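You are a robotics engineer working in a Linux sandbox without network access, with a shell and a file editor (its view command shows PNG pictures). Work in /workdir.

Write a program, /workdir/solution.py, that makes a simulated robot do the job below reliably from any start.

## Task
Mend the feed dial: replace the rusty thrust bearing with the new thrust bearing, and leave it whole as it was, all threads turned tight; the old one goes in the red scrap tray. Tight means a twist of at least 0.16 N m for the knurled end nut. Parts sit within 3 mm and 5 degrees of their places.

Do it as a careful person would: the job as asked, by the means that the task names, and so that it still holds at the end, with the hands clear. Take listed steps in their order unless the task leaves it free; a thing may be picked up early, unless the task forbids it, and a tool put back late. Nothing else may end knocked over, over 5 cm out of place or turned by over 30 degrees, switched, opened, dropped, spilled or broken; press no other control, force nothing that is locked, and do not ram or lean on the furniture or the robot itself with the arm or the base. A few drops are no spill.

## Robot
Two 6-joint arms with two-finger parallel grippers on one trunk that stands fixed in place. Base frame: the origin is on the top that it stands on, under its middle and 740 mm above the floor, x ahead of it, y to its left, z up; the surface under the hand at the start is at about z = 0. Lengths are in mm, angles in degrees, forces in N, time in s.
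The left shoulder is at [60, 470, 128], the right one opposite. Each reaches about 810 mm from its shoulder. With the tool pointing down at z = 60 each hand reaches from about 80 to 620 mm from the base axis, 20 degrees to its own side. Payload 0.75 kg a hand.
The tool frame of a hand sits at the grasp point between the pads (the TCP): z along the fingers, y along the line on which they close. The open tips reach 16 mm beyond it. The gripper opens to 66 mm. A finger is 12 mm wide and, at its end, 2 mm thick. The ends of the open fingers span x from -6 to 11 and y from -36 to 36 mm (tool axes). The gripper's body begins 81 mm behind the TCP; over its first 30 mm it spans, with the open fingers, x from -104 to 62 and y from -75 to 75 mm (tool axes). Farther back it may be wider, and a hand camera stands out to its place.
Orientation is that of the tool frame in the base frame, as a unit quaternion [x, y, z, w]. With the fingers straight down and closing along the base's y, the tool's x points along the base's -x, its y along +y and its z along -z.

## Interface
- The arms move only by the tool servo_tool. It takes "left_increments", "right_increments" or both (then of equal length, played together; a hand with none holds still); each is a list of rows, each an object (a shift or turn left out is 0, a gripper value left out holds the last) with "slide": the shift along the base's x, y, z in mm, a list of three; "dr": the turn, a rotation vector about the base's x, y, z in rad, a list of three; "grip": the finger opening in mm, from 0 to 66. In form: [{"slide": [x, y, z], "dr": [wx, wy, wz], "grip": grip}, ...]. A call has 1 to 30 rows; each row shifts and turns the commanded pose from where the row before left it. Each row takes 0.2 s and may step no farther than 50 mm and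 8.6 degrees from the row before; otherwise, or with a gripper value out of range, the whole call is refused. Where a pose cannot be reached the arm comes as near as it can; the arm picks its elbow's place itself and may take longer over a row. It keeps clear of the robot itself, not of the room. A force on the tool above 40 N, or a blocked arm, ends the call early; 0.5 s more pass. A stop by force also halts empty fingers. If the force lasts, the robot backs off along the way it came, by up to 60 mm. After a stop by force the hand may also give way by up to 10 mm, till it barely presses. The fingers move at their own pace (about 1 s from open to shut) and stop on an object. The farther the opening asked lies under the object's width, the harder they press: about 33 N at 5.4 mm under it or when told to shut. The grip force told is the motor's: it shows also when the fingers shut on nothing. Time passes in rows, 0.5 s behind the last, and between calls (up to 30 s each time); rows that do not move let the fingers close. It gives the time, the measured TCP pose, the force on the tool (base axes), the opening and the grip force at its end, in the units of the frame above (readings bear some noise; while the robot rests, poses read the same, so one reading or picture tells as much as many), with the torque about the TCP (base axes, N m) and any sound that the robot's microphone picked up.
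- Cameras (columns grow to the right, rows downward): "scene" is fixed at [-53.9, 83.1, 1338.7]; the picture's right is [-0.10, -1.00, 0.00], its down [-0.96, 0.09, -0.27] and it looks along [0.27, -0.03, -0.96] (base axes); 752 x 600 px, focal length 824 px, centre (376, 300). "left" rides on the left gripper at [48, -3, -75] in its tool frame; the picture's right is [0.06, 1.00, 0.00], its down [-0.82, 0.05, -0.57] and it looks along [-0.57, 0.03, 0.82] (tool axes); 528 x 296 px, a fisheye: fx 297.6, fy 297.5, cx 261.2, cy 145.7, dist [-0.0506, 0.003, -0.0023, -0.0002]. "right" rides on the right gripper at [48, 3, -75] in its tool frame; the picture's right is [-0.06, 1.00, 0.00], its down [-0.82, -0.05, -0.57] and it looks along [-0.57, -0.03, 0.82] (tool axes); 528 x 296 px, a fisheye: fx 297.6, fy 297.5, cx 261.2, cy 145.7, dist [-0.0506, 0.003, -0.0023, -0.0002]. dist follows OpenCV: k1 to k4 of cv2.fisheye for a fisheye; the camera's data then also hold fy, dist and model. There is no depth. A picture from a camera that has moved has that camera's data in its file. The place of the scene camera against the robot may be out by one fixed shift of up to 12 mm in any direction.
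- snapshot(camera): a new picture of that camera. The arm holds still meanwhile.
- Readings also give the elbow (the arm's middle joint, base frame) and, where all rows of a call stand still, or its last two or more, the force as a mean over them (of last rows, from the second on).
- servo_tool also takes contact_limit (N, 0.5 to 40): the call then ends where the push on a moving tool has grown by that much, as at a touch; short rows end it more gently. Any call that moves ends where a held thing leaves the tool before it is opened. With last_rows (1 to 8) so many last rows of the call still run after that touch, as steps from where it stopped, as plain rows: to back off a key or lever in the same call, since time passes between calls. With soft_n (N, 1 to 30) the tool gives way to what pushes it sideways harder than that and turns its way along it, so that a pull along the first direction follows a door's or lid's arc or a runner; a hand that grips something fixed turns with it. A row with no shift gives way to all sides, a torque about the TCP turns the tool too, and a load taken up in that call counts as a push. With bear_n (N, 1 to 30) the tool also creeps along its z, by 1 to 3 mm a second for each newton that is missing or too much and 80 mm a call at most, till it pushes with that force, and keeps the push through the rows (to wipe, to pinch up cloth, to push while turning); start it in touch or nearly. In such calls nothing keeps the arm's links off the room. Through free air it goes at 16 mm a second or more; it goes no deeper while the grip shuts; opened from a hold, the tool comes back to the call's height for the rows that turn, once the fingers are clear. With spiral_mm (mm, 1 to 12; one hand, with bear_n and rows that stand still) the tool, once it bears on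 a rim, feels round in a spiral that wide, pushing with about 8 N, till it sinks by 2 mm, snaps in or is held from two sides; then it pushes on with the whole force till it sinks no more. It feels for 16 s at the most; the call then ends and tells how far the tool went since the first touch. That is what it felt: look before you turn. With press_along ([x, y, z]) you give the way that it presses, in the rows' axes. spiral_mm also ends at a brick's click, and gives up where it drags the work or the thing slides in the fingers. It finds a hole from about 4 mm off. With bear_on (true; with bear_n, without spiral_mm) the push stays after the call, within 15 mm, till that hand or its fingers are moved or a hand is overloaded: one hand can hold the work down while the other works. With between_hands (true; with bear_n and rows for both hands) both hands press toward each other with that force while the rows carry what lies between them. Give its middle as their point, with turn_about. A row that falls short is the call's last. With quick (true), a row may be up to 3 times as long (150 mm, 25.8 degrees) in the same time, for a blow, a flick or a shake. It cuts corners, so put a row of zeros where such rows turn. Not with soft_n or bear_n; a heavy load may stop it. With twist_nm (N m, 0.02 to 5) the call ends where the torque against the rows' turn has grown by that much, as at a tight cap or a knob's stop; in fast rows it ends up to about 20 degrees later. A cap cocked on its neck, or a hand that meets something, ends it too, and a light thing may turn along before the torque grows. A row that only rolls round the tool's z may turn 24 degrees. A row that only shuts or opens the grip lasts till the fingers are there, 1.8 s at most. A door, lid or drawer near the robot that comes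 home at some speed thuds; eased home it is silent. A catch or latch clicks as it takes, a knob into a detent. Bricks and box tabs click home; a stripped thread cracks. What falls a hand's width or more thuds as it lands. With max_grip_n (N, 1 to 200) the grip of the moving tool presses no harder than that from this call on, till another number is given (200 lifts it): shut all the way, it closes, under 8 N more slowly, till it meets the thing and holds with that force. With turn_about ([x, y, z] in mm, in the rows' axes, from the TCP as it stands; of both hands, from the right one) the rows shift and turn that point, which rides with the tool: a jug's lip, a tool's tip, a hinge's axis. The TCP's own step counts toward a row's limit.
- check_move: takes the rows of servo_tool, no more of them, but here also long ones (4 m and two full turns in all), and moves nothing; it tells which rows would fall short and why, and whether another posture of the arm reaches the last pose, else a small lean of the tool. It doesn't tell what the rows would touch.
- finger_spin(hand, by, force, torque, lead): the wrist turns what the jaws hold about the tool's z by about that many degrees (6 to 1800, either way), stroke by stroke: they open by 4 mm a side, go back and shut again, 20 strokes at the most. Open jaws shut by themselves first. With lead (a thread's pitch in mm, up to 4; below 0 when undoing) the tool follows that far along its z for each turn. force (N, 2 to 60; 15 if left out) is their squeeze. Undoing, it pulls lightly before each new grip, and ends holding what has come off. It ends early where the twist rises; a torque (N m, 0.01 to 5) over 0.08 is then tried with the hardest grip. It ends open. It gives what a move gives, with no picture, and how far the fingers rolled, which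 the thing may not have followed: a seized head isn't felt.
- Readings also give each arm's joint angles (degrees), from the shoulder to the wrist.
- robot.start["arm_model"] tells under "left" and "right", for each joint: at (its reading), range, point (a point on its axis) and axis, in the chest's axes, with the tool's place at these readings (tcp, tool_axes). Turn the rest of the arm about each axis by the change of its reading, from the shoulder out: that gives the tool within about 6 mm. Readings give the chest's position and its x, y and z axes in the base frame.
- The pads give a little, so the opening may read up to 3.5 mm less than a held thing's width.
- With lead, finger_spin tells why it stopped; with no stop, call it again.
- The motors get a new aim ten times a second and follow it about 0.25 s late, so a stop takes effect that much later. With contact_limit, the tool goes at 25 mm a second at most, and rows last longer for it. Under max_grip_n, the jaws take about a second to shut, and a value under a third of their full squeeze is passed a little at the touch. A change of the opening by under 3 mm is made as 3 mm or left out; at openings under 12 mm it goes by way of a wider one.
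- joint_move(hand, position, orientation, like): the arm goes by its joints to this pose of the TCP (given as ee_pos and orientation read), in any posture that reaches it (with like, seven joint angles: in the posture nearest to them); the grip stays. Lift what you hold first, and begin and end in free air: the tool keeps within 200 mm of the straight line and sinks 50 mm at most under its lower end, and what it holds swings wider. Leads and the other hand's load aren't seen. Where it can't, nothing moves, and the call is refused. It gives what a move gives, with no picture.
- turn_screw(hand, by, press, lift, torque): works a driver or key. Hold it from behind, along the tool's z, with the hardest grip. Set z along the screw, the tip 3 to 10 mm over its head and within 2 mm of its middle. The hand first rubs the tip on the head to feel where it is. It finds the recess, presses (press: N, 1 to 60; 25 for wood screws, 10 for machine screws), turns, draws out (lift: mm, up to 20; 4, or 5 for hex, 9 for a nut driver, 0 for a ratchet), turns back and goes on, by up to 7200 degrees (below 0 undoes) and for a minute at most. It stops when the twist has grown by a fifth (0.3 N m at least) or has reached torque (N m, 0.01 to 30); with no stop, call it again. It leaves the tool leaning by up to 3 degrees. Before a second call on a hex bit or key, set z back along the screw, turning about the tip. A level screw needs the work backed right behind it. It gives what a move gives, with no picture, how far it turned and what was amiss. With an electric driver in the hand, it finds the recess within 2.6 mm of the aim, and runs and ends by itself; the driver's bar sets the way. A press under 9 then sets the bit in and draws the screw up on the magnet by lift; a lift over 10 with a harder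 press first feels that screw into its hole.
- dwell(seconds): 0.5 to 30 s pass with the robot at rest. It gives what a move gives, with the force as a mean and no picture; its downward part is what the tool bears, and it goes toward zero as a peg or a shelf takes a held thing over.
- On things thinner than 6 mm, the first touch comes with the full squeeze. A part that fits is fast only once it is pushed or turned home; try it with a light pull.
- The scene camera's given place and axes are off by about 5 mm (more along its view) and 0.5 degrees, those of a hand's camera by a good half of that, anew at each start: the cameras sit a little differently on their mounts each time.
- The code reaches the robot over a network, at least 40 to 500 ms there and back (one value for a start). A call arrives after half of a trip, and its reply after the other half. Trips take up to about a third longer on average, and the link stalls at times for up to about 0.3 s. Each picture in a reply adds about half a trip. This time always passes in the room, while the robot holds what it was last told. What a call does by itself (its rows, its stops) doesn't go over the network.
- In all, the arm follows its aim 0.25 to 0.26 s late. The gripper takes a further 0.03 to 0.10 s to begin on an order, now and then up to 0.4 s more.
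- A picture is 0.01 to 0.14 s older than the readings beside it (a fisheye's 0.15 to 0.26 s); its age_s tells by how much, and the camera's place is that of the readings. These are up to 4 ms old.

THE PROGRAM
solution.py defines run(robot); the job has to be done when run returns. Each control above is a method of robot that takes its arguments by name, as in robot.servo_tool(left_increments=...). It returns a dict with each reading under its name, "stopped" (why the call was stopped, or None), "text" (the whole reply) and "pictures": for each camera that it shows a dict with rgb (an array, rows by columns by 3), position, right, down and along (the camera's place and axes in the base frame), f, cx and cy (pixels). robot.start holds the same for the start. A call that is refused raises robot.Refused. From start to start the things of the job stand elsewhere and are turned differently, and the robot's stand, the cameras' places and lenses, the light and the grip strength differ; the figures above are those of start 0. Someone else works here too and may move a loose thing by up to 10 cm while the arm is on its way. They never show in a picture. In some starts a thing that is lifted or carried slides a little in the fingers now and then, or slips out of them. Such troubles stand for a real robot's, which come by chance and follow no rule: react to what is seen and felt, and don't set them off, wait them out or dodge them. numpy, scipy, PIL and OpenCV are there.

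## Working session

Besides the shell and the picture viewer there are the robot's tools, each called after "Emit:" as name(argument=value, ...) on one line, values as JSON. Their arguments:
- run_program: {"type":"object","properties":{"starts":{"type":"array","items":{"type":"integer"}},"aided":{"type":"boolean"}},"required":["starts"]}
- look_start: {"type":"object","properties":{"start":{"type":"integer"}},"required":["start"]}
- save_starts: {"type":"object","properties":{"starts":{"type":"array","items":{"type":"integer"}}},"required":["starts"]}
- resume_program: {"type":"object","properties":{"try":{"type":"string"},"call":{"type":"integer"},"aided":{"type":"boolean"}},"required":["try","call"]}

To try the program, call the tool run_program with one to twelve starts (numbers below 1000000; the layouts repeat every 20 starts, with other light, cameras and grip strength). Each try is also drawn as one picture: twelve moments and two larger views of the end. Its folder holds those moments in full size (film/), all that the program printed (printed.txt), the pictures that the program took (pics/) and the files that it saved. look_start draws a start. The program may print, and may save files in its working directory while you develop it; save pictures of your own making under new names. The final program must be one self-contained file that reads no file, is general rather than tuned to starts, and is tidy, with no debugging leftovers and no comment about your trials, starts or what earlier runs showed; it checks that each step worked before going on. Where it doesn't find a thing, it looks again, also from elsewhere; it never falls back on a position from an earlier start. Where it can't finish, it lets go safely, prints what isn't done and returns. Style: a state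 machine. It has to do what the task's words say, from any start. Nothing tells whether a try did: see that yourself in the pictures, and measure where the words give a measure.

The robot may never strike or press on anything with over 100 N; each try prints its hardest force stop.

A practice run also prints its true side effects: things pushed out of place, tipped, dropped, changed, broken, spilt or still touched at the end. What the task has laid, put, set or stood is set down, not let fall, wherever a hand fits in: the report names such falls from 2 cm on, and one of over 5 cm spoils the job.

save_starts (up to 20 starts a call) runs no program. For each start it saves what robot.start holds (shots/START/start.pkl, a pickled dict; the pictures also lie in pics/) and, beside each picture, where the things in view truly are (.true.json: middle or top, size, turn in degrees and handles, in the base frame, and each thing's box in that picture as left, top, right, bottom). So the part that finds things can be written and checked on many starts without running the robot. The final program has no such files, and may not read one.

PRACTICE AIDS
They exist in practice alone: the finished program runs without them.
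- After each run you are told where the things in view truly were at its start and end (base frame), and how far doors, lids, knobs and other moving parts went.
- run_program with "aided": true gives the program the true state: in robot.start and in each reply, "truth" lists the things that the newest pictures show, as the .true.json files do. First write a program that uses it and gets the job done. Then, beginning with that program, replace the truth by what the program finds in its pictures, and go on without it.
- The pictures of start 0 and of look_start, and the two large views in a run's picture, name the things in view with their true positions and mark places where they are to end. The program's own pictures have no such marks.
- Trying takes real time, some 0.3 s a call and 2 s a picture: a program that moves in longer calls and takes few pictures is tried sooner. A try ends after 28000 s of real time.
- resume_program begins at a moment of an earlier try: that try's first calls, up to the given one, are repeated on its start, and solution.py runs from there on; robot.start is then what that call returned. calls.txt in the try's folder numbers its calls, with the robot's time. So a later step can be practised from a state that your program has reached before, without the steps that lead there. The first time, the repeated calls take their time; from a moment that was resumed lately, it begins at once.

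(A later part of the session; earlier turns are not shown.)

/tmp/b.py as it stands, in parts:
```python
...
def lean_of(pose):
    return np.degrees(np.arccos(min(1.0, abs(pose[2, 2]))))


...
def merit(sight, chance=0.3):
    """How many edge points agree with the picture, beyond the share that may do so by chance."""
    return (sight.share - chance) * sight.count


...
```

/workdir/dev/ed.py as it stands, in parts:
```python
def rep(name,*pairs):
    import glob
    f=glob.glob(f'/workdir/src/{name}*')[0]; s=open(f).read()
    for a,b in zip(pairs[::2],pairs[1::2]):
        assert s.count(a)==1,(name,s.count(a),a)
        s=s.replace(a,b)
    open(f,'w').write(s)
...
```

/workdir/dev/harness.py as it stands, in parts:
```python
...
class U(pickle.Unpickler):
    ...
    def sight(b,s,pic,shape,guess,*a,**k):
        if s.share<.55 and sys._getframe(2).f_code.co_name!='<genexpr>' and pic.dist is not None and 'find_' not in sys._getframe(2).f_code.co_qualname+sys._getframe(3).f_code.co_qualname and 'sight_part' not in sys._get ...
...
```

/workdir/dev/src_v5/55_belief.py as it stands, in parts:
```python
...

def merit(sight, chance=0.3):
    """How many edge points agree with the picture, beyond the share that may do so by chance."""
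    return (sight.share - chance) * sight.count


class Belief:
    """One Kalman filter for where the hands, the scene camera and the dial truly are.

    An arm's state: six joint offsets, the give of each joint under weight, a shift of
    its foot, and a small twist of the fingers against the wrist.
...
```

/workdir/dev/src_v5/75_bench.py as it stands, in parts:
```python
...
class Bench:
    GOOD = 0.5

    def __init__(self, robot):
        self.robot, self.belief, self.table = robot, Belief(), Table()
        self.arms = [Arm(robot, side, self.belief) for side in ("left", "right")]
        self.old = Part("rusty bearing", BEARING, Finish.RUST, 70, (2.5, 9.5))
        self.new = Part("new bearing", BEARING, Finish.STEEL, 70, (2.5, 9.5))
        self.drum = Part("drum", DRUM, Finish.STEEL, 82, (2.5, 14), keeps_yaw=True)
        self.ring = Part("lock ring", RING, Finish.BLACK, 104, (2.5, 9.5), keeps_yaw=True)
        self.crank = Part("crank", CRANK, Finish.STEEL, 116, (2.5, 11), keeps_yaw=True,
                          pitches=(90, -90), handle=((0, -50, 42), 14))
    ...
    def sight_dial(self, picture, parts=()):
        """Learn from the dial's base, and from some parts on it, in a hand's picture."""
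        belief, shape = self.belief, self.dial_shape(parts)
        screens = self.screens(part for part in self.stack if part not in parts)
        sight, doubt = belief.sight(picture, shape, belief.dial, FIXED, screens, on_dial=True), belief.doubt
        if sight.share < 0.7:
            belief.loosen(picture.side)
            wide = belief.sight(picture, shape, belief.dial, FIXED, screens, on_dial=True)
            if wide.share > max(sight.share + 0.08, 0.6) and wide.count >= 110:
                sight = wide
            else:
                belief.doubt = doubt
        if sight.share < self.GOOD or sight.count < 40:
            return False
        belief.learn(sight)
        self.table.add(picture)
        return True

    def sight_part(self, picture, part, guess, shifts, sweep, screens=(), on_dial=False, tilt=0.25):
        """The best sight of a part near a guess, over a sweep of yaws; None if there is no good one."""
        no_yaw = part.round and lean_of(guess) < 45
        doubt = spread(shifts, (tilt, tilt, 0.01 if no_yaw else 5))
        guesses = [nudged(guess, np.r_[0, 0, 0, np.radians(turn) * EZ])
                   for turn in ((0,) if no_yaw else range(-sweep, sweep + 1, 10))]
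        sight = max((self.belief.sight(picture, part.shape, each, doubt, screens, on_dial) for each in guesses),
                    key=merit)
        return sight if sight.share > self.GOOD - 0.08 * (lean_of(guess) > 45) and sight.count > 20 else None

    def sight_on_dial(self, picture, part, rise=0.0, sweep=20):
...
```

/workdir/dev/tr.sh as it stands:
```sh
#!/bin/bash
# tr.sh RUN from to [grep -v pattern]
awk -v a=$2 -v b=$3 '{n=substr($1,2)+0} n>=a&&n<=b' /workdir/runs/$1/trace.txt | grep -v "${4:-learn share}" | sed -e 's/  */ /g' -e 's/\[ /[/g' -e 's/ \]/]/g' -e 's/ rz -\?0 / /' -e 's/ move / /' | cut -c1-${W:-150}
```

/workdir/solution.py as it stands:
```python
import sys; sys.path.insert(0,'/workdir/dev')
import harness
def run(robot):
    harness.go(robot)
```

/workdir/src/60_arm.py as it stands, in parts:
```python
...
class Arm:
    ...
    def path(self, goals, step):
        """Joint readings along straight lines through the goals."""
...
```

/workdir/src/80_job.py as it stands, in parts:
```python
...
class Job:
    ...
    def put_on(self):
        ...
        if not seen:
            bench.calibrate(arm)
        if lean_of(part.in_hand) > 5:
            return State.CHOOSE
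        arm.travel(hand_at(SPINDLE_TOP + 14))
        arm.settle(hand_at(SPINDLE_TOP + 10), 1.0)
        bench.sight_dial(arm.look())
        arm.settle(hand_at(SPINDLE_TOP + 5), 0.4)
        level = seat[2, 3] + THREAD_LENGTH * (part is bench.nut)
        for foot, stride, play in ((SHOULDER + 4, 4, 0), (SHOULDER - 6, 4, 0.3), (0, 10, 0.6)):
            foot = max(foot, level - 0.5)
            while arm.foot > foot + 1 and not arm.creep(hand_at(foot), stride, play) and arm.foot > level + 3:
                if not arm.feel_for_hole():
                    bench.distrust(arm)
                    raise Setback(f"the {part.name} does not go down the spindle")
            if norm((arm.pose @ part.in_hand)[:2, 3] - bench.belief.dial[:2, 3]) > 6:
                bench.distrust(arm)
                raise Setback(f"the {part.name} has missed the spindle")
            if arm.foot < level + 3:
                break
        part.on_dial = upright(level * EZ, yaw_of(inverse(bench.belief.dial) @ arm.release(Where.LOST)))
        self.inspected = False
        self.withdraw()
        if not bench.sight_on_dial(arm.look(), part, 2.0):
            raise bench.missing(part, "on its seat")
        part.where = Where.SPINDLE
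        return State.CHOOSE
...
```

```bash
cd /workdir; W=175 dev/tr.sh 033_start138 118 140 ; echo; W=175 dev/tr.sh 033_start138 462 497 | grep -v "travel\|loosen"
```

```text
#118 r roll turn_nut 3 [0 0 0] rz 30 -> [369.8 -31.3 161.4] yaw -65 lean 0.2 F [5.3, 8.6, 0.1] tw 0.06 w 26.3 {'twist_nm': 0.22}
#119 r roll turn_nut 10 [0 0 0] rz 135 -> [369.9 -31.2 162.4] yaw 70 lean 0.7 F [-13.4, -18.1, -26.1] tw 0.06 w 26.3 {'twist_nm': 0.22, 'bear_n': 3, 'press_along': [0, 0, 1]}
#120 r roll turn_nut 10 [0 0 0] rz 135 -> [369.7 -30.9 163.1] yaw -155 lean 0.6 F [-13.8, -18.0, -17.5] tw 0.06 w 26.3 {'twist_nm': 0.22, 'bear_n': 3, 'press_along': [0, 0, 1]
#121 r grip take_nut 1 [0 0 0] -> [369.7 -30.8 163.] yaw -155 lean 0.6 F [4.5, 5.3, 3.5] tw -0.06 w 36.3 
#122 r creep 3 [0.4 0.5 5.2] -> [369.8 -31.6 182.8] yaw -155 lean 0.8 F [-12.3, -16.9, -7.6] tw -0.01 w 36.3 
#123 r roll take_nut 13 [0 0 0] rz -300 -> [371.2 -32.6 183.9] yaw -95 lean 1.0 F [-12.7, -17.5, -7.4] tw 0.05 w 36.3 
#124 on dial end nut True z 141.1 yaw -0.0 ([370.0, -30.0, 150.0], -82.0, 0)
#125 r settle 2 [-1.7 0.4 -11.] -> [370.3 -31.7 166.9] yaw -95 lean 0.2 F [8.7, 9.5, 4.6] tw -0.02 w 36.3 
#126 r settle 2 [0.4 -0.4 -2.2] -> [370.8 -32.6 164.] yaw -95 lean 0.4 F [9.9, 13.5, 5.1] tw -0.03 w 36.3 
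#127 r settle 2 [-1.1 1.2 0.1] -> [370. -31.9 159.9] yaw -95 lean 0.4 F [1.1, 0.6, -3.9] tw 0.01 w 36.3 
#128 r settle 2 [0.2 0.4 6.] -> [369.5 -31.3 166.4] yaw -95 lean 0.1 F [-4.2, -5.0, -6.0] tw 0.02 w 36.3 
#129 r settle 2 [0.3 -0.5 -4.4] -> [369.6 -31. 161.7] yaw -95 lean 0.2 F [13.7, 20.4, 5.0] tw -0.01 w 36.3 
#130 r settle 2 [0.5 -0.3 4.5] -> [369.4 -31.3 161.7] yaw -95 lean 0.2 F [1.5, 1.2, -6.4] tw -0.03 w 36.3 
#131 r grip take_nut 1 [0 0 0] -> [369.7 -31.2 164.] yaw -95 lean 0.1 F [-6.4, -9.1, -5.7] tw -0.01 w 26.3 
#132 r roll turn_nut 3 [0 0 0] rz 30 -> [369.9 -31.2 164.2] yaw -66 lean 0.2 F [2.0, 1.9, -7.1] tw 0.07 w 26.3 {'twist_nm': 0.22, 'bear_n': 3, 'press_along': [0, 0, 1]}
#133 note stopped in row 10 (right hand): the force on the tool passed its limit at 40 N (the readings are from after the stop); the commanded pose is now the measured one ['s
#133 r roll turn_nut 10 [0 0 0] rz 135 -> [369.9 -31.3 167.4] yaw 70 lean 0.6 F [2.7, 3.9, 3.8] tw -0.00 w 26.3 {'twist_nm': 0.22, 'bear_n': 3, 'press_along': [0, 0, 1]}
#134 r grip take_nut 1 [0 0 0] -> [370. -31.2 167.4] yaw 70 lean 0.6 F [2.5, 2.4, 2.0] tw -0.02 w 36.3 
#135 r creep 2 [0.4 0.5 1.5] -> [369.8 -31.7 172.4] yaw 70 lean 0.6 F [-12.6, -17.9, -5.9] tw -0.00 w 36.3 
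#136 r creep 1 [0. 0. 1.3] -> [369.4 -31.9 173.7] yaw 70 lean 0.6 F [-13.5, -17.3, -7.1] tw -0.01 w 36.3 
#137 r roll take_nut 6 [0 0 0] rz -140 -> [370.1 -30.9 173.8] yaw -70 lean 2.9 F [-11.7, -16.3, -6.1] tw 0.05 w 36.3 
#138 on dial end nut True z 141.8 yaw 0.0 ([370.0, -30.0, 150.0], 84.0, 0)
#139 r settle 2 [-0.3 -1.4 -2.5] -> [370.4 -30.4 158.1] yaw -70 lean 1.8 F [16.6, 23.6, 5.9] tw 0.01 w 36.3 
#140 r settle 2 [0.5 -1.4 5.3] -> [369.7 -31.7 163.2] yaw -70 lean 0.3 F [16.3, 23.4, 5.4] tw -0.06 w 36.3 

#462 r settle 2 [0. 1.2 6.1] -> [370.5 -28.4 174.2] yaw 60 lean 0.2 F [12.6, 18.5, 3.3] tw 0.06 w 37.1 
#463 r settle 2 [-0.5 -2.1 1.2] -> [369.9 -29.1 174.9] yaw 60 lean 0.4 F [9.6, 15.2, -0.7] tw 0.05 w 37.1 
#464 r settle 2 [1.2 -1.2 0.5] -> [369.5 -30.1 176.2] yaw 60 lean 0.3 F [2.1, 3.4, -4.9] tw -0.01 w 37.1 
#465 r settle 2 [0.9 0. -0.5] -> [370.3 -30.5 176.] yaw 60 lean 0.4 F [1.4, 3.1, -5.8] tw 0.01 w 37.1 
#466 load lock ring in hand [1.27 -0.03 17.65] tilt [-0.01 0.12] at [369.56 -31.74 158.21] yaw 0.0 true ([368.0, -30.0, 160.0], -90.0, 0)
#467 r settle 2 [0.5 -0.4 -6.] -> [371.4 -30.2 171.6] yaw 60 lean 0.2 F [16.2, 21.4, 6.1] tw -0.00 w 37.1 
#468 r settle 2 [-1.2 0.6 -0.8] -> [370.6 -29.7 169.1] yaw 60 lean 0.2 F [16.8, 23.3, 5.1] tw 0.03 w 37.1 
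#469 r settle 2 [0.6 0.6 -8.4] -> [370. -30.5 172.5] yaw 60 lean 0.2 F [-11.8, -15.7, -7.7] tw 0.02 w 37.1 
#470 r settle 2 [0.5 0.4 -1.5] -> [370.5 -29.9 171.6] yaw 60 lean 0.2 F [3.7, 6.4, 4.4] tw -0.05 w 37.1 
#471 r settle 2 [0.1 -0.1 -0.8] -> [370.2 -30.3 172.7] yaw 60 lean 0.2 F [-12.1, -17.8, -8.1] tw -0.03 w 37.1 
#472 r settle 2 [0.9 1.1 -1.7] -> [371.3 -29. 171.8] yaw 60 lean 0.1 F [-8.4, -11.8, -4.0] tw 0.03 w 37.1 
#473 r creep 2 [-2. -2.8 5.6] -> [370.1 -30.7 162.9] yaw 60 lean 0.7 F [16.7, 23.3, 4.6] tw -0.00 w 37.1 
#474 r creep 2 [0.5 0.8 -4.] -> [370.5 -30.1 158.3] yaw 60 lean 0.4 F [16.4, 23.0, 4.6] tw -0.01 w 37.1 
#475 r creep 1 [0.1 0.2 -3.7] -> [370.7 -29.8 154.7] yaw 60 lean 0.2 F [16.6, 23.1, 4.1] tw -0.01 w 37.1 
#476 r creep 1 [-0. -0. -4.] -> [370.7 -30.1 153.6] yaw 60 lean 0.5 F [15.6, 21.8, 4.4] tw -0.03 w 37.1 
#477 r creep 1 [0.1 0.2 -16.2] -> [371.6 -29.9 148.8] yaw 60 lean 0.6 F [7.0, 11.1, 3.8] tw -0.00 w 37.1 
#478 r creep 2 [-0.7 -0.1 -4.] -> [371.4 -30.1 147.] yaw 60 lean 0.4 F [6.2, 9.0, 3.3] tw -0.04 w 37.1 
#479 r creep 1 [-0.5 0.1 -2.4] -> [371.3 -30.1 143.8] yaw 60 lean 0.4 F [7.7, 10.0, 5.2] tw -0.02 w 37.1 
#480 r creep 3 [-0.2 0. -10.] -> [371.4 -29.8 133.9] yaw 60 lean 0.3 F [8.0, 9.8, 4.6] tw -0.07 w 37.1 
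#481 r creep 3 [-0.2 -0.1 -10.] -> [371.5 -29.8 127.] yaw 60 lean 0.3 F [6.7, 7.6, 4.6] tw -0.02 w 37.1 
#482 r creep 2 [-0.3 -0.1 -5.9] -> [371.3 -29.6 125.7] yaw 60 lean 0.5 F [11.1, 13.6, 13.6] tw -0.01 w 37.1 
#483 r feel_for_hole put_on 1 [0.4 0.3 7.7] -> [371.4 -29.6 125.8] yaw 60 lean 0.2 F [-7.2, -10.4, -5.5] tw -0.03 w 37.1 
#484 note None ['the right tool went since the first touch: [0.5, 0.5, -0.6]']
#484 r feel_for_hole put_on 3 [0 0 0] -> [371.9 -29.1 125.2] yaw 59 lean 2.2 F [-7.8, -10.5, -0.8] tw -0.09 w 37.1 {'bear_n': 5, 'spiral_mm': 3}
#484 !!!! Setback('the lock ring does not go down the spindle')
#484 ==== RECOVER lock ring t 875.7
#485 note stopped in row 4 (right hand): the force on the tool passed its limit at 40 N (the readings are from after the stop); the commanded pose is now the measured one ['st
#485 r creep 4 [-6.1 -8.5 16.8] -> [371.5 -29.4 125.1] yaw 59 lean 1.9 F [0.0, 0.5, 0.6] tw -0.01 w 37.2 
#486 r recover 1 [-1.7 -1.8 2.8] -> [371.5 -29.5 125.] yaw 59 lean 1.4 F [14.6, 21.0, 7.2] tw 0.02 w 37.1 
#487 note stopped in row 4 (right hand): the force on the tool passed its limit at 40 N (the readings are from after the stop); the commanded pose is now the measured one ['st
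#487 r creep 4 [-3.8 -5.3 12.1] -> [371.4 -29.6 125.2] yaw 59 lean 1.4 F [3.7, 4.3, 2.2] tw -0.01 w 37.1 
#488 r recover 1 [-1.6 -1.7 2.8] -> [371.6 -30.1 125.1] yaw 59 lean 0.7 F [14.7, 20.2, 6.2] tw 0.01 w 37.2 
#489 r grip release 1 [0 0 0] -> [371.5 -29.9 125.1] yaw 59 lean 0.7 F [3.8, 4.7, 2.9] tw -0.01 w 48.1 
#490 r grip recover 1 [0 0 0] -> [369.7 -28.5 125.] yaw 59 lean 0.7 F [3.6, 5.4, 3.0] tw -0.04 w 58.1 
#491 r creep 4 [-1.7 -2.4 14.6] -> [367.1 -33.2 129.2] yaw 59 lean 1.8 F [2.7, 3.4, -5.8] tw -0.02 w 58.1 
#492 r creep 4 [0.2 1. 12.] -> [367.8 -32.6 142.6] yaw 59 lean 1.4 F [2.1, 1.9, -5.4] tw -0.03 w 58.1 
#493 r creep 4 [-0.2 0.4 12.] -> [368.6 -31.8 156.8] yaw 59 lean 0.7 F [-0.5, -0.4, -5.1] tw -0.03 w 58.1 
#494 r creep 4 [-0.2 0.7 -0.1] -> [368.6 -31.5 169.6] yaw 59 lean 0.7 F [-12.4, -17.9, -6.5] tw -0.00 w 58.1 
#495 r creep 4 [-0.7 -0.1 12.] -> [368.2 -32.4 182.3] yaw 59 lean 0.6 F [-12.6, -18.6, -7.4] tw -0.06 w 58.1 
#496 r creep 2 [-0.4 0.4 5.7] -> [368.4 -32.2 187.4] yaw 59 lean 0.6 F [-12.1, -17.9, -6.8] tw -0.02 w 58.1 
#496 ==== SEARCH lock ring t 895.5
```

```bash
cd /workdir; cat dev/ed.py; W=175 dev/tr.sh 033_start129 466 480 | grep -v "travel\|loosen"
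```

```text
def rep(name,*pairs):
    import glob
    f=glob.glob(f'/workdir/src/{name}*')[0]; s=open(f).read()
    for a,b in zip(pairs[::2],pairs[1::2]):
        assert s.count(a)==1,(name,s.count(a),a)
        s=s.replace(a,b)
    open(f,'w').write(s)
def fn(name,head,new):
    """replace the def that starts with head (incl. indentation)"""
    import glob,re
    f=glob.glob(f'/workdir/src/{name}*')[0]; L=open(f).read().split('\n')
    i=[k for k,l in enumerate(L) if l.strip().startswith('def '+head+'(')]; assert len(i)==1,(head,i); i=i[0]
    ind=len(L[i])-len(L[i].lstrip()); j=i+1
    while j<len(L) and (not L[j].strip() or len(L[j])-len(L[j].lstrip())>ind): j+=1
    while not L[j-1].strip(): j-=1
    L[i:j]=new.strip('\n').split('\n') if new.strip() else []
    if not new.strip() and i<len(L) and not L[i].strip(): del L[i]
    open(f,'w').write('\n'.join(L))
#466 r creep 2 [-0.6 0.6 -4.] -> [358.8 -29.7 154.1] yaw 59 lean 0.5 F [13.7, 20.0, 5.4] tw 0.01 w 37.2 
#467 r creep 2 [-0.2 1.1 -16.4] -> [358.6 -30. 150.1] yaw 59 lean 0.4 F [3.5, 3.7, 4.4] tw 0.01 w 37.2 
#468 r creep 2 [-0.3 1.2 -4.] -> [358.9 -29.9 147.6] yaw 59 lean 0.4 F [0.4, 0.2, 5.2] tw -0.00 w 37.2 
#469 r creep 1 [-1.2 3.3 1.1] -> [358.8 -29.9 144.3] yaw 60 lean 0.3 F [-8.9, -15.4, -1.0] tw 0.06 w 37.2 
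#470 r creep 3 [-1.2 -0.6 -0.3] -> [358.9 -29.9 137.1] yaw 60 lean 0.4 F [9.4, 11.4, 6.5] tw -0.00 w 37.2 
#471 r creep 3 [-0.3 0.9 -9.9] -> [358.8 -30.1 126.5] yaw 59 lean 0.1 F [9.8, 11.7, 6.7] tw -0.01 w 37.2 
#472 r creep 1 [-0.5 0.6 -16.2] -> [358.8 -30.1 126.3] yaw 59 lean 0.4 F [1.1, -1.8, 12.6] tw 0.01 w 37.2 
#473 r creep 1 [0. 0. -3.] -> [358.8 -30.1 126.2] yaw 59 lean 0.5 F [2.8, 0.9, 17.1] tw -0.02 w 37.2 
#474 r feel_for_hole put_on 1 [0.3 -0.9 6.5] -> [358.8 -30.1 126.2] yaw 59 lean 0.5 F [-6.3, -13.1, 3.3] tw 0.01 w 37.1 
#475 note None ['the right tool went since the first touch: [0.2, -0.1, -1.1]']
#475 r feel_for_hole put_on 3 [0 0 0] -> [358.9 -30.5 125.1] yaw 61 lean 1.5 F [-0.7, 0.3, 2.3] tw -0.02 w 37.1 {'bear_n': 5, 'spiral_mm': 3}
#475 !!!! Setback('the lock ring does not go down the spindle')
#475 ==== RECOVER lock ring t 675.4
#476 r creep 3 [0.1 0.1 13.3] -> [359.1 -30.2 132.3] yaw 61 lean 1.2 F [-7.0, -9.5, -7.5] tw -0.01 w 37.1 
#477 r creep 3 [-0.2 -0.3 18.2] -> [359. -30.4 141.5] yaw 61 lean 1.4 F [-3.2, -1.5, -8.9] tw 0.02 w 37.1 
#478 r creep 3 [-0.1 -0.2 12.] -> [359.5 -32.2 156.8] yaw 61 lean 1.2 F [-8.4, -8.8, -6.8] tw 0.01 w 37.2 
#479 r creep 4 [-0.2 1.6 -0.4] -> [360. -31.8 162.7] yaw 61 lean 0.7 F [-12.2, -15.9, -7.4] tw -0.02 w 37.1 
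#480 r creep 4 [-0.9 0.8 12.] -> [361.8 -32.1 173.7] yaw 61 lean 0.8 F [-10.7, -15.7, -6.6] tw -0.02 w 37.1 
```

```bash
cd /workdir; python - <<'E'
import sys; sys.path.insert(0,'dev')
from ed import *
rep('55','''def merit(sight, chance=0.3):
    """How many edge points agree with the picture, beyond the share that may do so by chance."""
    return (sight.share - chance) * sight.count
''','''def merit(sight, chance=0.3):
    """How many edge points agree with the picture, beyond the share that may do so by chance."""
    return (sight.share - chance) * sight.count


def convincing(sight):
    """Whether enough of the outline is seen; the longer it is, the less of it agrees by chance."""
    return sight.count > 20 and sight.share > min(0.5, 0.28 + 1.7 / np.sqrt(sight.count))
''')
rep('75','''    GOOD = 0.5

''','',
'if sight.share < self.GOOD or sight.count < 40:','if not convincing(sight) or sight.count < 40:',
'''        return sight if sight.share > self.GOOD - 0.08 * (lean_of(guess) > 45) and sight.count > 20 else None
''','''        return sight if convincing(sight) and (sight.share > 0.5 or not on_dial) else None
''')
rep('80','''        level = seat[2, 3] + THREAD_LENGTH * (part is bench.nut)
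''','''        level, leeway = (seat[2, 3] + THREAD_LENGTH, 3) if part is bench.nut else (seat[2, 3], 7)
''','and arm.foot > level + 3:','and arm.foot > level + leeway:','if arm.foot < level + 3:','if arm.foot < level + leeway:')
E
grep -n GOOD src/*; python dev/t47.py; cat dev/build.py
```

```text
027_start106 170 nut 8.9s [(42, 90, [282.0, -179.0], 119, 0.73, 181), (-6, 180, [278.0, -166.0], 120, 0.47, 197), (-8, 0, [274.0, -176.0], 120, 0.44, 143)]
027_start106 173 nut 8.8s [(41, 90, [277.0, -181.0], 117, 0.74, 172)]
027_start106 176 nut 9.0s [(70, 90, [282.0, -179.0], 120, 0.88, 184), (-6, 0, [276.0, -173.0], 120, 0.46, 144), (-8, 180, [277.0, -164.0], 120, 0.46, 190)]
027_start106 179 nut 9.0s [(45, 90, [281.0, -178.0], 118, 0.76, 173), (-9, 0, [277.0, -169.0], 120, 0.43, 139)]
025_start106 131 nut 9.4s [(62, 180, [240.0, -218.0], -140, 0.8, 207), (37, 0, [239.0, -219.0], -140, 0.77, 139), (0, 90, [246.0, -228.0], 144, 0.5, 208)]
025_start106 134 nut 9.1s [(59, 180, [239.0, -217.0], -140, 0.8, 200), (37, 0, [237.0, -218.0], -140, 0.78, 135), (-8, 90, [227.0, -221.0], 19, 0.46, 189)]
022_start107 515 nut 11.6s [(54, 0, [266.0, -204.0], -20, 0.78, 189), (19, 180, [264.0, -204.0], -20, 0.56, 304), (-22, 90, [276.0, -213.0], 139, 0.41, 252)]
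022_start107 470 crank 39.8s [(53, 0, [377.0, -257.0], -59, 0.69, 275)]
022_start107 426 ring 9.4s [(68, 0, [199.0, -206.0], 80, 0.76, 257)]
022_start107 377 drum 11.5s [(112, 0, [90.0, -169.0], 20, 0.84, 325)]
022_start107 327 new 8.1s [(79, 0, [179.0, -138.0], 0, 0.85, 226), (-31, 90, [182.0, -141.0], -45, 0.39, 283)]
import glob,sys
parts=[open(f).read().strip('\n') for f in sorted(glob.glob('/workdir/src/*.py'))]
open(sys.argv[1] if len(sys.argv)>1 else '/workdir/solution.py','w').write('\n\n\n'.join(parts)+'\n')
```

```bash
cd /workdir; python dev/build.py; python dev/names.py solution.py; awk 'length>120' solution.py | head; cp -r src dev/src_v6
```

```text
undefined set()
unused {'score', 'inspect', 'unscrew', 'give_up', 'put_on', 'scrap', 'pull_off', 'tighten', 'survey', 'pick_up', 'choose', 'search', 'identify'}
unknown attrs {'T'}
long [] 1887 lines
```

Emit:
run_program(starts=[300,301,302,303,304,305,306,307,308,309])

```text
start 300: the program ran to its end; ended at 1116 s after 712 calls; force stops 0; side effects: none; picture: runs/034_start300/film.png
truly, at the start (base frame, mm): new thrust bearing middle [262.0, -99.0, 6.0], turned 177.0 degrees; graduated drum middle [370.0, -30.0, 93.0], turned -90.0 degrees; black lock ring middle [370.0, -30.0, 110.0], turned -90.0 degrees; ball crank middle [370.0, -36.0, 143.0], turned -90.0 degrees; knurled end nut middle [370.0, -30.0, 144.0], turned -90.0 degrees; red scrap tray top [402.0, 232.0, 4.0], turned 7.0 degrees; red scrap tray middle [402.0, 232.0, 13.0], turned -173.0 degrees; feed dial leaflet middle [568.0, -98.0, 133.0], turned -103.0 degrees; blue twist drill middle [300.0, 391.0, 30.0], turned -90.0 degrees; bronze reducing sleeve middle [438.0, 391.0, 30.0], turned -90.0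 degrees
truly, at the end (base frame, mm): graduated drum middle [370.0, -30.0, 93.0], turned -89.0 degrees; black lock ring middle [370.0, -30.0, 110.0], turned -87.0 degrees; ball crank middle [370.0, -36.0, 143.0], turned -89.0 degrees; knurled end nut middle [370.0, -30.0, 144.0], turned 24.0 degrees; rusty thrust bearing middle [400.0, 235.0, 10.0], turned -88.0 degrees; red scrap tray top [402.0, 232.0, 4.0], turned 7.0 degrees; red bar stop middle [309.0, 447.0, 30.0], turned -90.0 degrees; blue twist drill middle [300.0, 391.0, 30.0], turned -90.0 degrees; green countersink middle [309.0, 503.0, 30.0], turned -90.0 degrees; yellow center drill middle [311.0, 559.0, 30.0], turned -90.0 degrees; tooling board middle [355.0, 475.0, 15.0], turned -90.0 degrees; bronze reducing sleeve middle [438.0, 447.0, 30.0], turned -90.0 degrees; bronze reducing sleeve middle [438.0, 391.0, 30.0], turned -90.0 degrees; bronze reducing sleeve middle [438.0, 503.0, 30.0], turned -90.0 degrees; bronze reducing sleeve middle [438.0, 559.0, 30.0], turned -90.0 degrees; red scrap tray middle [402.0, 232.0, 13.0], turned -173.0 degrees
PARK: the crank has slipped out of the fingers
PARK: the crank has slipped out of the fingers
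The feed dial has its new bearing, the nut is tight, and the old bearing is in the tray.

start 301: the program ran to its end; ended at 1361 s after 811 calls; force stops 0; side effects: none; picture: runs/034_start301/film.png
truly, at the start (base frame, mm): new thrust bearing middle [191.0, -11.0, 6.0], turned 87.0 degrees; graduated drum middle [370.0, -30.0, 93.0], turned -90.0 degrees; black lock ring middle [370.0, -30.0, 110.0], turned -90.0 degrees; ball crank middle [370.0, -36.0, 143.0], turned -90.0 degrees; knurled end nut middle [370.0, -30.0, 144.0], turned -90.0 degrees; rusty thrust bearing middle [370.0, -30.0, 76.0], turned -90.0 degrees; red scrap tray top [359.0, 223.0, 4.0], turned 84.0 degrees; red scrap tray middle [359.0, 223.0, 13.0], turned -96.0 degrees; feed dial leaflet middle [588.0, -138.0, 133.0], turned -93.0 degrees; blue twist drill middle [300.0, 391.0, 30.0], turned -90.0 degrees; bronze reducing sleeve middle [438.0, 391.0, 30.0], turned -90.0 degrees; red bar stop middle [309.0, 447.0, 30.0], turned -90.0 degrees
truly, at the end (base frame, mm): graduated drum middle [370.0, -30.0, 93.0], turned -85.0 degrees; ball crank middle [370.0, -36.0, 143.0], turned -90.0 degrees; knurled end nut middle [370.0, -30.0, 144.0], turned 23.0 degrees; rusty thrust bearing middle [357.0, 225.0, 10.0], turned -18.0 degrees; red scrap tray top [359.0, 223.0, 4.0], turned 84.0 degrees; red bar stop middle [309.0, 447.0, 30.0], turned -90.0 degrees; blue twist drill middle [300.0, 391.0, 30.0], turned -90.0 degrees; green countersink middle [309.0, 503.0, 30.0], turned -90.0 degrees; yellow center drill middle [311.0, 559.0, 30.0], turned -90.0 degrees; tooling board middle [355.0, 475.0, 15.0], turned -90.0 degrees; bronze reducing sleeve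 middle [438.0, 447.0, 30.0], turned -90.0 degrees; bronze reducing sleeve middle [438.0, 391.0, 30.0], turned -90.0 degrees; bronze reducing sleeve middle [438.0, 503.0, 30.0], turned -90.0 degrees; red scrap tray middle [359.0, 223.0, 13.0], turned -96.0 degrees
PARK: the crank has slipped out of the fingers
IDENTIFY: the crank is not seen from close by
PULL_OFF: the rusty bearing has slipped out of the fingers
The feed dial has its new bearing, the nut is tight, and the old bearing is in the tray.

start 302: the program ran to its end; ended at 995 s after 650 calls; force stops 0; side effects: none; picture: runs/034_start302/film.png
truly, at the start (base frame, mm): new thrust bearing middle [170.0, -88.0, 6.0], turned -46.0 degrees; graduated drum middle [370.0, -130.0, 93.0], turned -90.0 degrees; black lock ring middle [370.0, -130.0, 110.0], turned -90.0 degrees; ball crank middle [370.0, -136.0, 143.0], turned -90.0 degrees; knurled end nut middle [370.0, -130.0, 144.0], turned -90.0 degrees; rusty thrust bearing middle [370.0, -130.0, 76.0], turned -90.0 degrees; red scrap tray top [388.0, 58.0, 4.0], turned 96.0 degrees; yellow center drill middle [311.0, 459.0, 30.0], turned -90.0 degrees; green countersink middle [309.0, 403.0, 30.0], turned -90.0 degrees; red bar stop middle [309.0, 347.0, 30.0], turned -90.0 degrees; bronze reducing sleeve middle [438.0, 459.0, 30.0], turned -90.0 degrees; bronze reducing sleeve middle [438.0, 403.0, 30.0], turned -90.0 degrees; tooling board middle [355.0, 375.0, 15.0], turned -90.0 degrees; blue twist drill middle [300.0, 291.0, 30.0], turned -90.0 degrees; bronze reducing sleeve middle [438.0, 347.0, 30.0], turned -90.0 degrees; bronze reducing sleeve middle [438.0, 291.0, 30.0], turned -90.0 degrees
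truly, at the end (base frame, mm): graduated drum middle [370.0, -130.0, 93.0], turned -90.0 degrees; black lock ring middle [370.0, -130.0, 110.0], turned -90.0 degrees; ball crank middle [370.0, -136.0, 143.0], turned -90.0 degrees; knurled end nut middle [370.0, -130.0, 144.0], turned 1.0 degrees; rusty thrust bearing middle [389.0, 59.0, 10.0], turned -91.0 degrees; red scrap tray top [389.0, 57.0, 4.0], turned 96.0 degrees; green countersink middle [309.0, 403.0, 30.0], turned -90.0 degrees; yellow center drill middle [311.0, 459.0, 30.0], turned -90.0 degrees; red bar stop middle [309.0, 347.0, 30.0], turned -90.0 degrees; blue twist drill middle [300.0, 291.0, 30.0], turned -90.0 degrees; tooling board middle [355.0, 375.0, 15.0], turned -90.0 degrees; bronze reducing sleeve middle [438.0, 403.0, 30.0], turned -90.0 degrees; bronze reducing sleeve middle [438.0, 459.0, 30.0], turned -90.0 degrees; bronze reducing sleeve middle [438.0, 347.0, 30.0], turned -90.0 degrees; bronze reducing sleeve middle [438.0, 291.0, 30.0], turned -90.0 degrees
The feed dial has its new bearing, the nut is tight, and the old bearing is in the tray.

start 303: the program ran to its end; ended at 1180 s after 753 calls; force stops 0; side effects: none; picture: runs/034_start303/film.png
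truly, at the start (base frame, mm): new thrust bearing middle [378.0, -164.0, 6.0], turned -58.0 degrees; graduated drum middle [370.0, -30.0, 93.0], turned -90.0 degrees; black lock ring middle [370.0, -30.0, 110.0], turned -90.0 degrees; ball crank middle [370.0, -36.0, 143.0], turned -90.0 degrees; knurled end nut middle [370.0, -30.0, 144.0], turned -90.0 degrees; red scrap tray top [340.0, 164.0, 4.0], turned 71.0 degrees; red scrap tray middle [340.0, 164.0, 13.0], turned -109.0 degrees; feed dial leaflet middle [608.0, -132.0, 133.0], turned -88.0 degrees; blue twist drill middle [300.0, 391.0, 30.0], turned -90.0 degrees
truly, at the end (base frame, mm): graduated drum middle [370.0, -30.0, 93.0], turned -90.0 degrees; black lock ring middle [370.0, -30.0, 110.0], turned -96.0 degrees; ball crank middle [370.0, -36.0, 143.0], turned -90.0 degrees; knurled end nut middle [370.0, -30.0, 144.0], turned 71.0 degrees; rusty thrust bearing middle [339.0, 167.0, 10.0], turned -6.0 degrees; red scrap tray top [340.0, 164.0, 4.0], turned 71.0 degrees; red bar stop middle [309.0, 447.0, 30.0], turned -90.0 degrees; blue twist drill middle [300.0, 391.0, 30.0], turned -90.0 degrees; green countersink middle [309.0, 503.0, 30.0], turned -90.0 degrees; tooling board middle [355.0, 475.0, 15.0], turned -90.0 degrees; bronze reducing sleeve middle [438.0, 447.0, 30.0], turned -90.0 degrees; bronze reducing sleeve middle [438.0, 391.0, 30.0], turned -90.0 degrees; bronze reducing sleeve middle [438.0, 503.0, 30.0], turned -90.0 degrees; bronze reducing sleeve middle [438.0, 559.0, 30.0], turned -90.0 degrees; red scrap tray middle [340.0, 164.0, 13.0], turned -109.0 degrees
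PARK: the rusty bearing has slipped out of the fingers
SCRAP: the rusty bearing has slipped out of the fingers
PICK_UP: the lock ring is not seen where it was
The feed dial has its new bearing, the nut is tight, and the old bearing is in the tray.

start 304: the program ran to its end; ended at 891 s after 635 calls; force stops 0; side effects: none; picture: runs/034_start304/film.png
truly, at the start (base frame, mm): new thrust bearing middle [109.0, 45.0, 6.0], turned 63.0 degrees; graduated drum middle [320.0, -80.0, 93.0], turned -90.0 degrees; black lock ring middle [320.0, -80.0, 110.0], turned -90.0 degrees; ball crank middle [320.0, -86.0, 143.0], turned -90.0 degrees; knurled end nut middle [320.0, -80.0, 144.0], turned -90.0 degrees; red scrap tray top [341.0, 100.0, 4.0], turned 80.0 degrees; red scrap tray middle [341.0, 100.0, 13.0], turned -100.0 degrees; blue twist drill middle [250.0, 341.0, 30.0], turned -90.0 degrees; feed dial leaflet middle [598.0, -126.0, 133.0], turned -89.0 degrees; bronze reducing sleeve middle [388.0, 341.0, 30.0], turned -90.0 degrees; red bar stop middle [259.0, 397.0, 30.0], turned -90.0 degrees; bronze reducing sleeve middle [388.0, 397.0, 30.0], turned -90.0 degrees
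truly, at the end (base frame, mm): graduated drum middle [320.0, -80.0, 93.0], turned -90.0 degrees; black lock ring middle [320.0, -80.0, 110.0], turned -90.0 degrees; ball crank middle [320.0, -86.0, 143.0], turned -90.0 degrees; knurled end nut middle [320.0, -80.0, 144.0], turned 5.0 degrees; rusty thrust bearing middle [340.0, 101.0, 10.0], turned -15.0 degrees; red scrap tray top [341.0, 100.0, 4.0], turned 80.0 degrees; red bar stop middle [259.0, 397.0, 30.0], turned -90.0 degrees; blue twist drill middle [250.0, 341.0, 30.0], turned -90.0 degrees; tooling board middle [305.0, 425.0, 15.0], turned -90.0 degrees; bronze reducing sleeve middle [388.0, 453.0, 30.0], turned -90.0 degrees; bronze reducing sleeve middle [388.0, 397.0, 30.0], turned -90.0 degrees; bronze reducing sleeve middle [388.0, 341.0, 30.0], turned -90.0 degrees
The feed dial has its new bearing, the nut is tight, and the old bearing is in the tray.

start 305: the program ran to its end; ended at 1008 s after 652 calls; force stops 0; side effects: none; picture: runs/034_start305/film.png
truly, at the start (base frame, mm): new thrust bearing middle [238.0, -106.0, 6.0], turned -114.0 degrees; graduated drum middle [320.0, -180.0, 93.0], turned -90.0 degrees; black lock ring middle [320.0, -180.0, 110.0], turned -90.0 degrees; ball crank middle [320.0, -186.0, 143.0], turned -90.0 degrees; knurled end nut middle [320.0, -180.0, 144.0], turned -90.0 degrees; red scrap tray top [324.0, 84.0, 4.0], turned 78.0 degrees; yellow center drill middle [261.0, 409.0, 30.0], turned -90.0 degrees; bronze reducing sleeve middle [388.0, 409.0, 30.0], turned -90.0 degrees; green countersink middle [259.0, 353.0, 30.0], turned -90.0 degrees; bronze reducing sleeve middle [388.0, 353.0, 30.0], turned -90.0 degrees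; red bar stop middle [259.0, 297.0, 30.0], turned -90.0 degrees; tooling board middle [305.0, 325.0, 15.0], turned -90.0 degrees; bronze reducing sleeve middle [388.0, 297.0, 30.0], turned -90.0 degrees; blue twist drill middle [250.0, 241.0, 30.0], turned -90.0 degrees; bronze reducing sleeve middle [388.0, 241.0, 30.0], turned -90.0 degrees; feed dial leaflet middle [617.0, -222.0, 133.0], turned -90.0 degrees
truly, at the end (base frame, mm): new thrust bearing middle [320.0, -180.0, 76.0], turned 125.0 degrees; graduated drum middle [320.0, -180.0, 93.0], turned -90.0 degrees; black lock ring middle [320.0, -180.0, 110.0], turned -91.0 degrees; ball crank middle [320.0, -186.0, 143.0], turned -90.0 degrees; knurled end nut middle [320.0, -180.0, 144.0], turned -13.0 degrees; rusty thrust bearing middle [328.0, 84.0, 10.0], turned -1.0 degrees; red scrap tray top [324.0, 85.0, 4.0], turned 78.0 degrees; yellow center drill middle [261.0, 409.0, 30.0], turned -90.0 degrees; green countersink middle [259.0, 353.0, 30.0], turned -90.0 degrees; red bar stop middle [259.0, 297.0, 30.0], turned -90.0 degrees; bronze reducing sleeve middle [388.0, 409.0, 30.0], turned -90.0 degrees; bronze reducing sleeve middle [388.0, 353.0, 30.0], turned -90.0 degrees; tooling board middle [305.0, 325.0, 15.0], turned -90.0 degrees; blue twist drill middle [250.0, 241.0, 30.0], turned -90.0 degrees; bronze reducing sleeve middle [388.0, 297.0, 30.0], turned -90.0 degrees; bronze reducing sleeve middle [388.0, 241.0, 30.0], turned -90.0 degrees
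The feed dial has its new bearing, the nut is tight, and the old bearing is in the tray.

start 306: the program ran to its end; ended at 1639 s after 1084 calls; force stops 0; side effects: none; picture: runs/034_start306/film.png
truly, at the start (base frame, mm): new thrust bearing middle [375.0, 41.0, 6.0], turned 158.0 degrees; graduated drum middle [370.0, -80.0, 93.0], turned -90.0 degrees; black lock ring middle [370.0, -80.0, 110.0], turned -90.0 degrees; ball crank middle [370.0, -86.0, 143.0], turned -90.0 degrees; knurled end nut middle [370.0, -80.0, 144.0], turned -90.0 degrees; red scrap tray top [214.0, 96.0, 4.0], turned -159.0 degrees; red scrap tray middle [214.0, 96.0, 13.0], turned 21.0 degrees; blue twist drill middle [300.0, 341.0, 30.0], turned -90.0 degrees; bronze reducing sleeve middle [438.0, 341.0, 30.0], turned -90.0 degrees; red bar stop middle [309.0, 397.0, 30.0], turned -90.0 degrees; feed dial leaflet middle [626.0, -190.0, 133.0], turned -100.0 degrees
truly, at the end (base frame, mm): graduated drum middle [370.0, -80.0, 93.0], turned -90.0 degrees; black lock ring middle [370.0, -80.0, 110.0], turned -90.0 degrees; ball crank middle [370.0, -86.0, 143.0], turned -89.0 degrees; knurled end nut middle [370.0, -80.0, 144.0], turned -76.0 degrees; rusty thrust bearing middle [213.0, 98.0, 10.0], turned -29.0 degrees; red scrap tray top [214.0, 96.0, 4.0], turned -159.0 degrees; green countersink middle [309.0, 453.0, 30.0], turned -90.0 degrees; red bar stop middle [309.0, 397.0, 30.0], turned -90.0 degrees; yellow center drill middle [311.0, 509.0, 30.0], turned -90.0 degrees; blue twist drill middle [300.0, 341.0, 30.0], turned -90.0 degrees; tooling board middle [355.0, 425.0, 15.0], turned -90.0 degrees; bronze reducing sleeve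 middle [438.0, 453.0, 30.0], turned -90.0 degrees; bronze reducing sleeve middle [438.0, 397.0, 30.0], turned -90.0 degrees; bronze reducing sleeve middle [438.0, 509.0, 30.0], turned -90.0 degrees; bronze reducing sleeve middle [438.0, 341.0, 30.0], turned -90.0 degrees
PULL_OFF: the drum has slipped out of the fingers
SCRAP: the rusty bearing has slipped out of the fingers
PICK_UP: the new bearing is not seen where it was
PUT_ON: the end nut does not go down the spindle
PUT_ON: the end nut does not go down the spindle
PARK: something is in the way under the end nut
PUT_ON: the end nut has slipped out of the fingers
IDENTIFY: the end nut is not seen from close by
The feed dial has its new bearing, the nut is tight, and the old bearing is in the tray.

start 307: the program ran to its end; ended at 978 s after 650 calls; force stops 0; side effects: none; picture: runs/034_start307/film.png
truly, at the start (base frame, mm): new thrust bearing middle [175.0, -136.0, 6.0], turned 64.0 degrees; graduated drum middle [320.0, -80.0, 93.0], turned -90.0 degrees; black lock ring middle [320.0, -80.0, 110.0], turned -90.0 degrees; ball crank middle [320.0, -86.0, 143.0], turned -90.0 degrees; knurled end nut middle [320.0, -80.0, 144.0], turned -90.0 degrees; rusty thrust bearing middle [320.0, -80.0, 76.0], turned -90.0 degrees; red scrap tray top [297.0, 157.0, 4.0], turned 99.0 degrees; green countersink middle [259.0, 453.0, 30.0], turned -90.0 degrees; yellow center drill middle [260.0, 509.0, 30.0], turned -90.0 degrees; bronze reducing sleeve middle [388.0, 453.0, 30.0], turned -90.0 degrees; red bar stop middle [259.0, 397.0, 30.0], turned -90.0 degrees; bronze reducing sleeve middle [388.0, 509.0, 30.0], turned -90.0 degrees; bronze reducing sleeve middle [388.0,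 397.0, 30.0], turned -90.0 degrees; tooling board middle [305.0, 425.0, 15.0], turned -90.0 degrees; blue twist drill middle [250.0, 341.0, 30.0], turned -90.0 degrees; bronze reducing sleeve middle [388.0, 341.0, 30.0], turned -90.0 degrees
truly, at the end (base frame, mm): graduated drum middle [320.0, -80.0, 93.0], turned -90.0 degrees; black lock ring middle [320.0, -80.0, 110.0], turned -90.0 degrees; ball crank middle [320.0, -86.0, 143.0], turned -89.0 degrees; knurled end nut middle [320.0, -80.0, 144.0], turned 92.0 degrees; rusty thrust bearing middle [296.0, 157.0, 10.0], turned 0.0 degrees; red scrap tray top [297.0, 157.0, 4.0], turned 99.0 degrees; green countersink middle [259.0, 453.0, 30.0], turned -90.0 degrees; red bar stop middle [259.0, 397.0, 30.0], turned -90.0 degrees; yellow center drill middle [260.0, 509.0, 30.0], turned -90.0 degrees; blue twist drill middle [250.0, 341.0, 30.0], turned -90.0 degrees; tooling board middle [305.0, 425.0, 15.0], turned -90.0 degrees; bronze reducing sleeve middle [388.0, 453.0, 30.0], turned -90.0 degrees; bronze reducing sleeve middle [388.0, 397.0, 30.0], turned -90.0 degrees; bronze reducing sleeve middle [388.0, 509.0, 30.0], turned -90.0 degrees; red scrap tray middle [297.0, 157.0, 13.0], turned -81.0 degrees
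The feed dial has its new bearing, the nut is tight, and the old bearing is in the tray.

start 308: the program ran to its end; ended at 1138 s after 717 calls; force stops 0; side effects: none; picture: runs/034_start308/film.png
truly, at the start (base frame, mm): new thrust bearing middle [171.0, 119.0, 6.0], turned -171.0 degrees; graduated drum middle [320.0, -80.0, 93.0], turned -90.0 degrees; black lock ring middle [320.0, -80.0, 110.0], turned -90.0 degrees; ball crank middle [320.0, -86.0, 143.0], turned -90.0 degrees; knurled end nut middle [320.0, -80.0, 144.0], turned -90.0 degrees; rusty thrust bearing middle [320.0, -80.0, 76.0], turned -90.0 degrees; red scrap tray top [303.0, 117.0, 4.0], turned 80.0 degrees; red scrap tray middle [303.0, 117.0, 13.0], turned -100.0 degrees; feed dial leaflet middle [536.0, -88.0, 133.0], turned -93.0 degrees; blue twist drill middle [250.0, 341.0, 30.0], turned -90.0 degrees; bronze reducing sleeve middle [388.0, 341.0, 30.0], turned -90.0 degrees; red bar stop middle [259.0, 397.0, 30.0], turned -90.0 degrees; bronze reducing sleeve middle [388.0, 397.0, 30.0], turned -90.0 degrees
truly, at the end (base frame, mm): new thrust bearing middle [320.0, -80.0, 76.0], turned -157.0 degrees; graduated drum middle [320.0, -80.0, 93.0], turned -83.0 degrees; black lock ring middle [320.0, -80.0, 110.0], turned -90.0 degrees; ball crank middle [320.0, -86.0, 143.0], turned -90.0 degrees; knurled end nut middle [320.0, -80.0, 144.0], turned 2.0 degrees; rusty thrust bearing middle [300.0, 118.0, 10.0], turned -1.0 degrees; red scrap tray top [303.0, 117.0, 4.0], turned 80.0 degrees; green countersink middle [259.0, 453.0, 30.0], turned -90.0 degrees; red bar stop middle [259.0, 397.0, 30.0], turned -90.0 degrees; yellow center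 drill middle [261.0, 509.0, 30.0], turned -90.0 degrees; blue twist drill middle [250.0, 341.0, 30.0], turned -90.0 degrees; tooling board middle [305.0, 425.0, 15.0], turned -90.0 degrees; bronze reducing sleeve middle [388.0, 453.0, 30.0], turned -90.0 degrees; bronze reducing sleeve middle [388.0, 397.0, 30.0], turned -90.0 degrees; bronze reducing sleeve middle [388.0, 509.0, 30.0], turned -90.0 degrees; bronze reducing sleeve middle [388.0, 341.0, 30.0], turned -90.0 degrees
PICK_UP: the drum has slipped out of the fingers
The feed dial has its new bearing, the nut is tight, and the old bearing is in the tray.

start 309: the program ran to its end; ended at 942 s after 664 calls; force stops 1, the hardest at 40 N; side effects: none; picture: runs/034_start309/film.png
truly, at the start (base frame, mm): new thrust bearing middle [299.0, -82.0, 6.0], turned 66.0 degrees; graduated drum middle [370.0, -30.0, 93.0], turned -90.0 degrees; black lock ring middle [370.0, -30.0, 110.0], turned -90.0 degrees; ball crank middle [370.0, -36.0, 143.0], turned -90.0 degrees; knurled end nut middle [370.0, -30.0, 144.0], turned -90.0 degrees; red scrap tray top [149.0, 41.0, 4.0], turned -122.0 degrees; red scrap tray middle [149.0, 41.0, 13.0], turned 58.0 degrees; feed dial leaflet middle [582.0, -8.0, 133.0], turned -78.0 degrees; blue twist drill middle [300.0, 391.0, 30.0], turned -90.0 degrees; bronze reducing sleeve middle [438.0, 391.0, 30.0], turned -90.0 degrees
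truly, at the end (base frame, mm): new thrust bearing middle [370.0, -30.0, 76.0], turned 36.0 degrees; graduated drum middle [370.0, -30.0, 93.0], turned -90.0 degrees; black lock ring middle [370.0, -30.0, 110.0], turned -91.0 degrees; ball crank middle [370.0, -36.0, 143.0], turned -89.0 degrees; knurled end nut middle [370.0, -30.0, 144.0], turned 121.0 degrees; rusty thrust bearing middle [148.0, 40.0, 10.0], turned -165.0 degrees; red scrap tray top [149.0, 41.0, 4.0], turned -122.0 degrees; red bar stop middle [309.0, 447.0, 30.0], turned -90.0 degrees; blue twist drill middle [300.0, 391.0, 30.0], turned -90.0 degrees; green countersink middle [309.0, 503.0, 30.0], turned -90.0 degrees; yellow center drill middle [310.0, 559.0, 30.0], turned -90.0 degrees; tooling board middle [355.0, 475.0, 15.0], turned -90.0 degrees; bronze reducing sleeve middle [438.0, 447.0, 30.0], turned -90.0 degrees; bronze reducing sleeve middle [438.0, 391.0, 30.0], turned -90.0 degrees; bronze reducing sleeve middle [438.0, 503.0, 30.0], turned -90.0 degrees; bronze reducing sleeve middle [438.0, 559.0, 30.0], turned -90.0 degrees
PUT_ON: the end nut does not go down the spindle
The feed dial has its new bearing, the nut is tight, and the old bearing is in the tray.
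```

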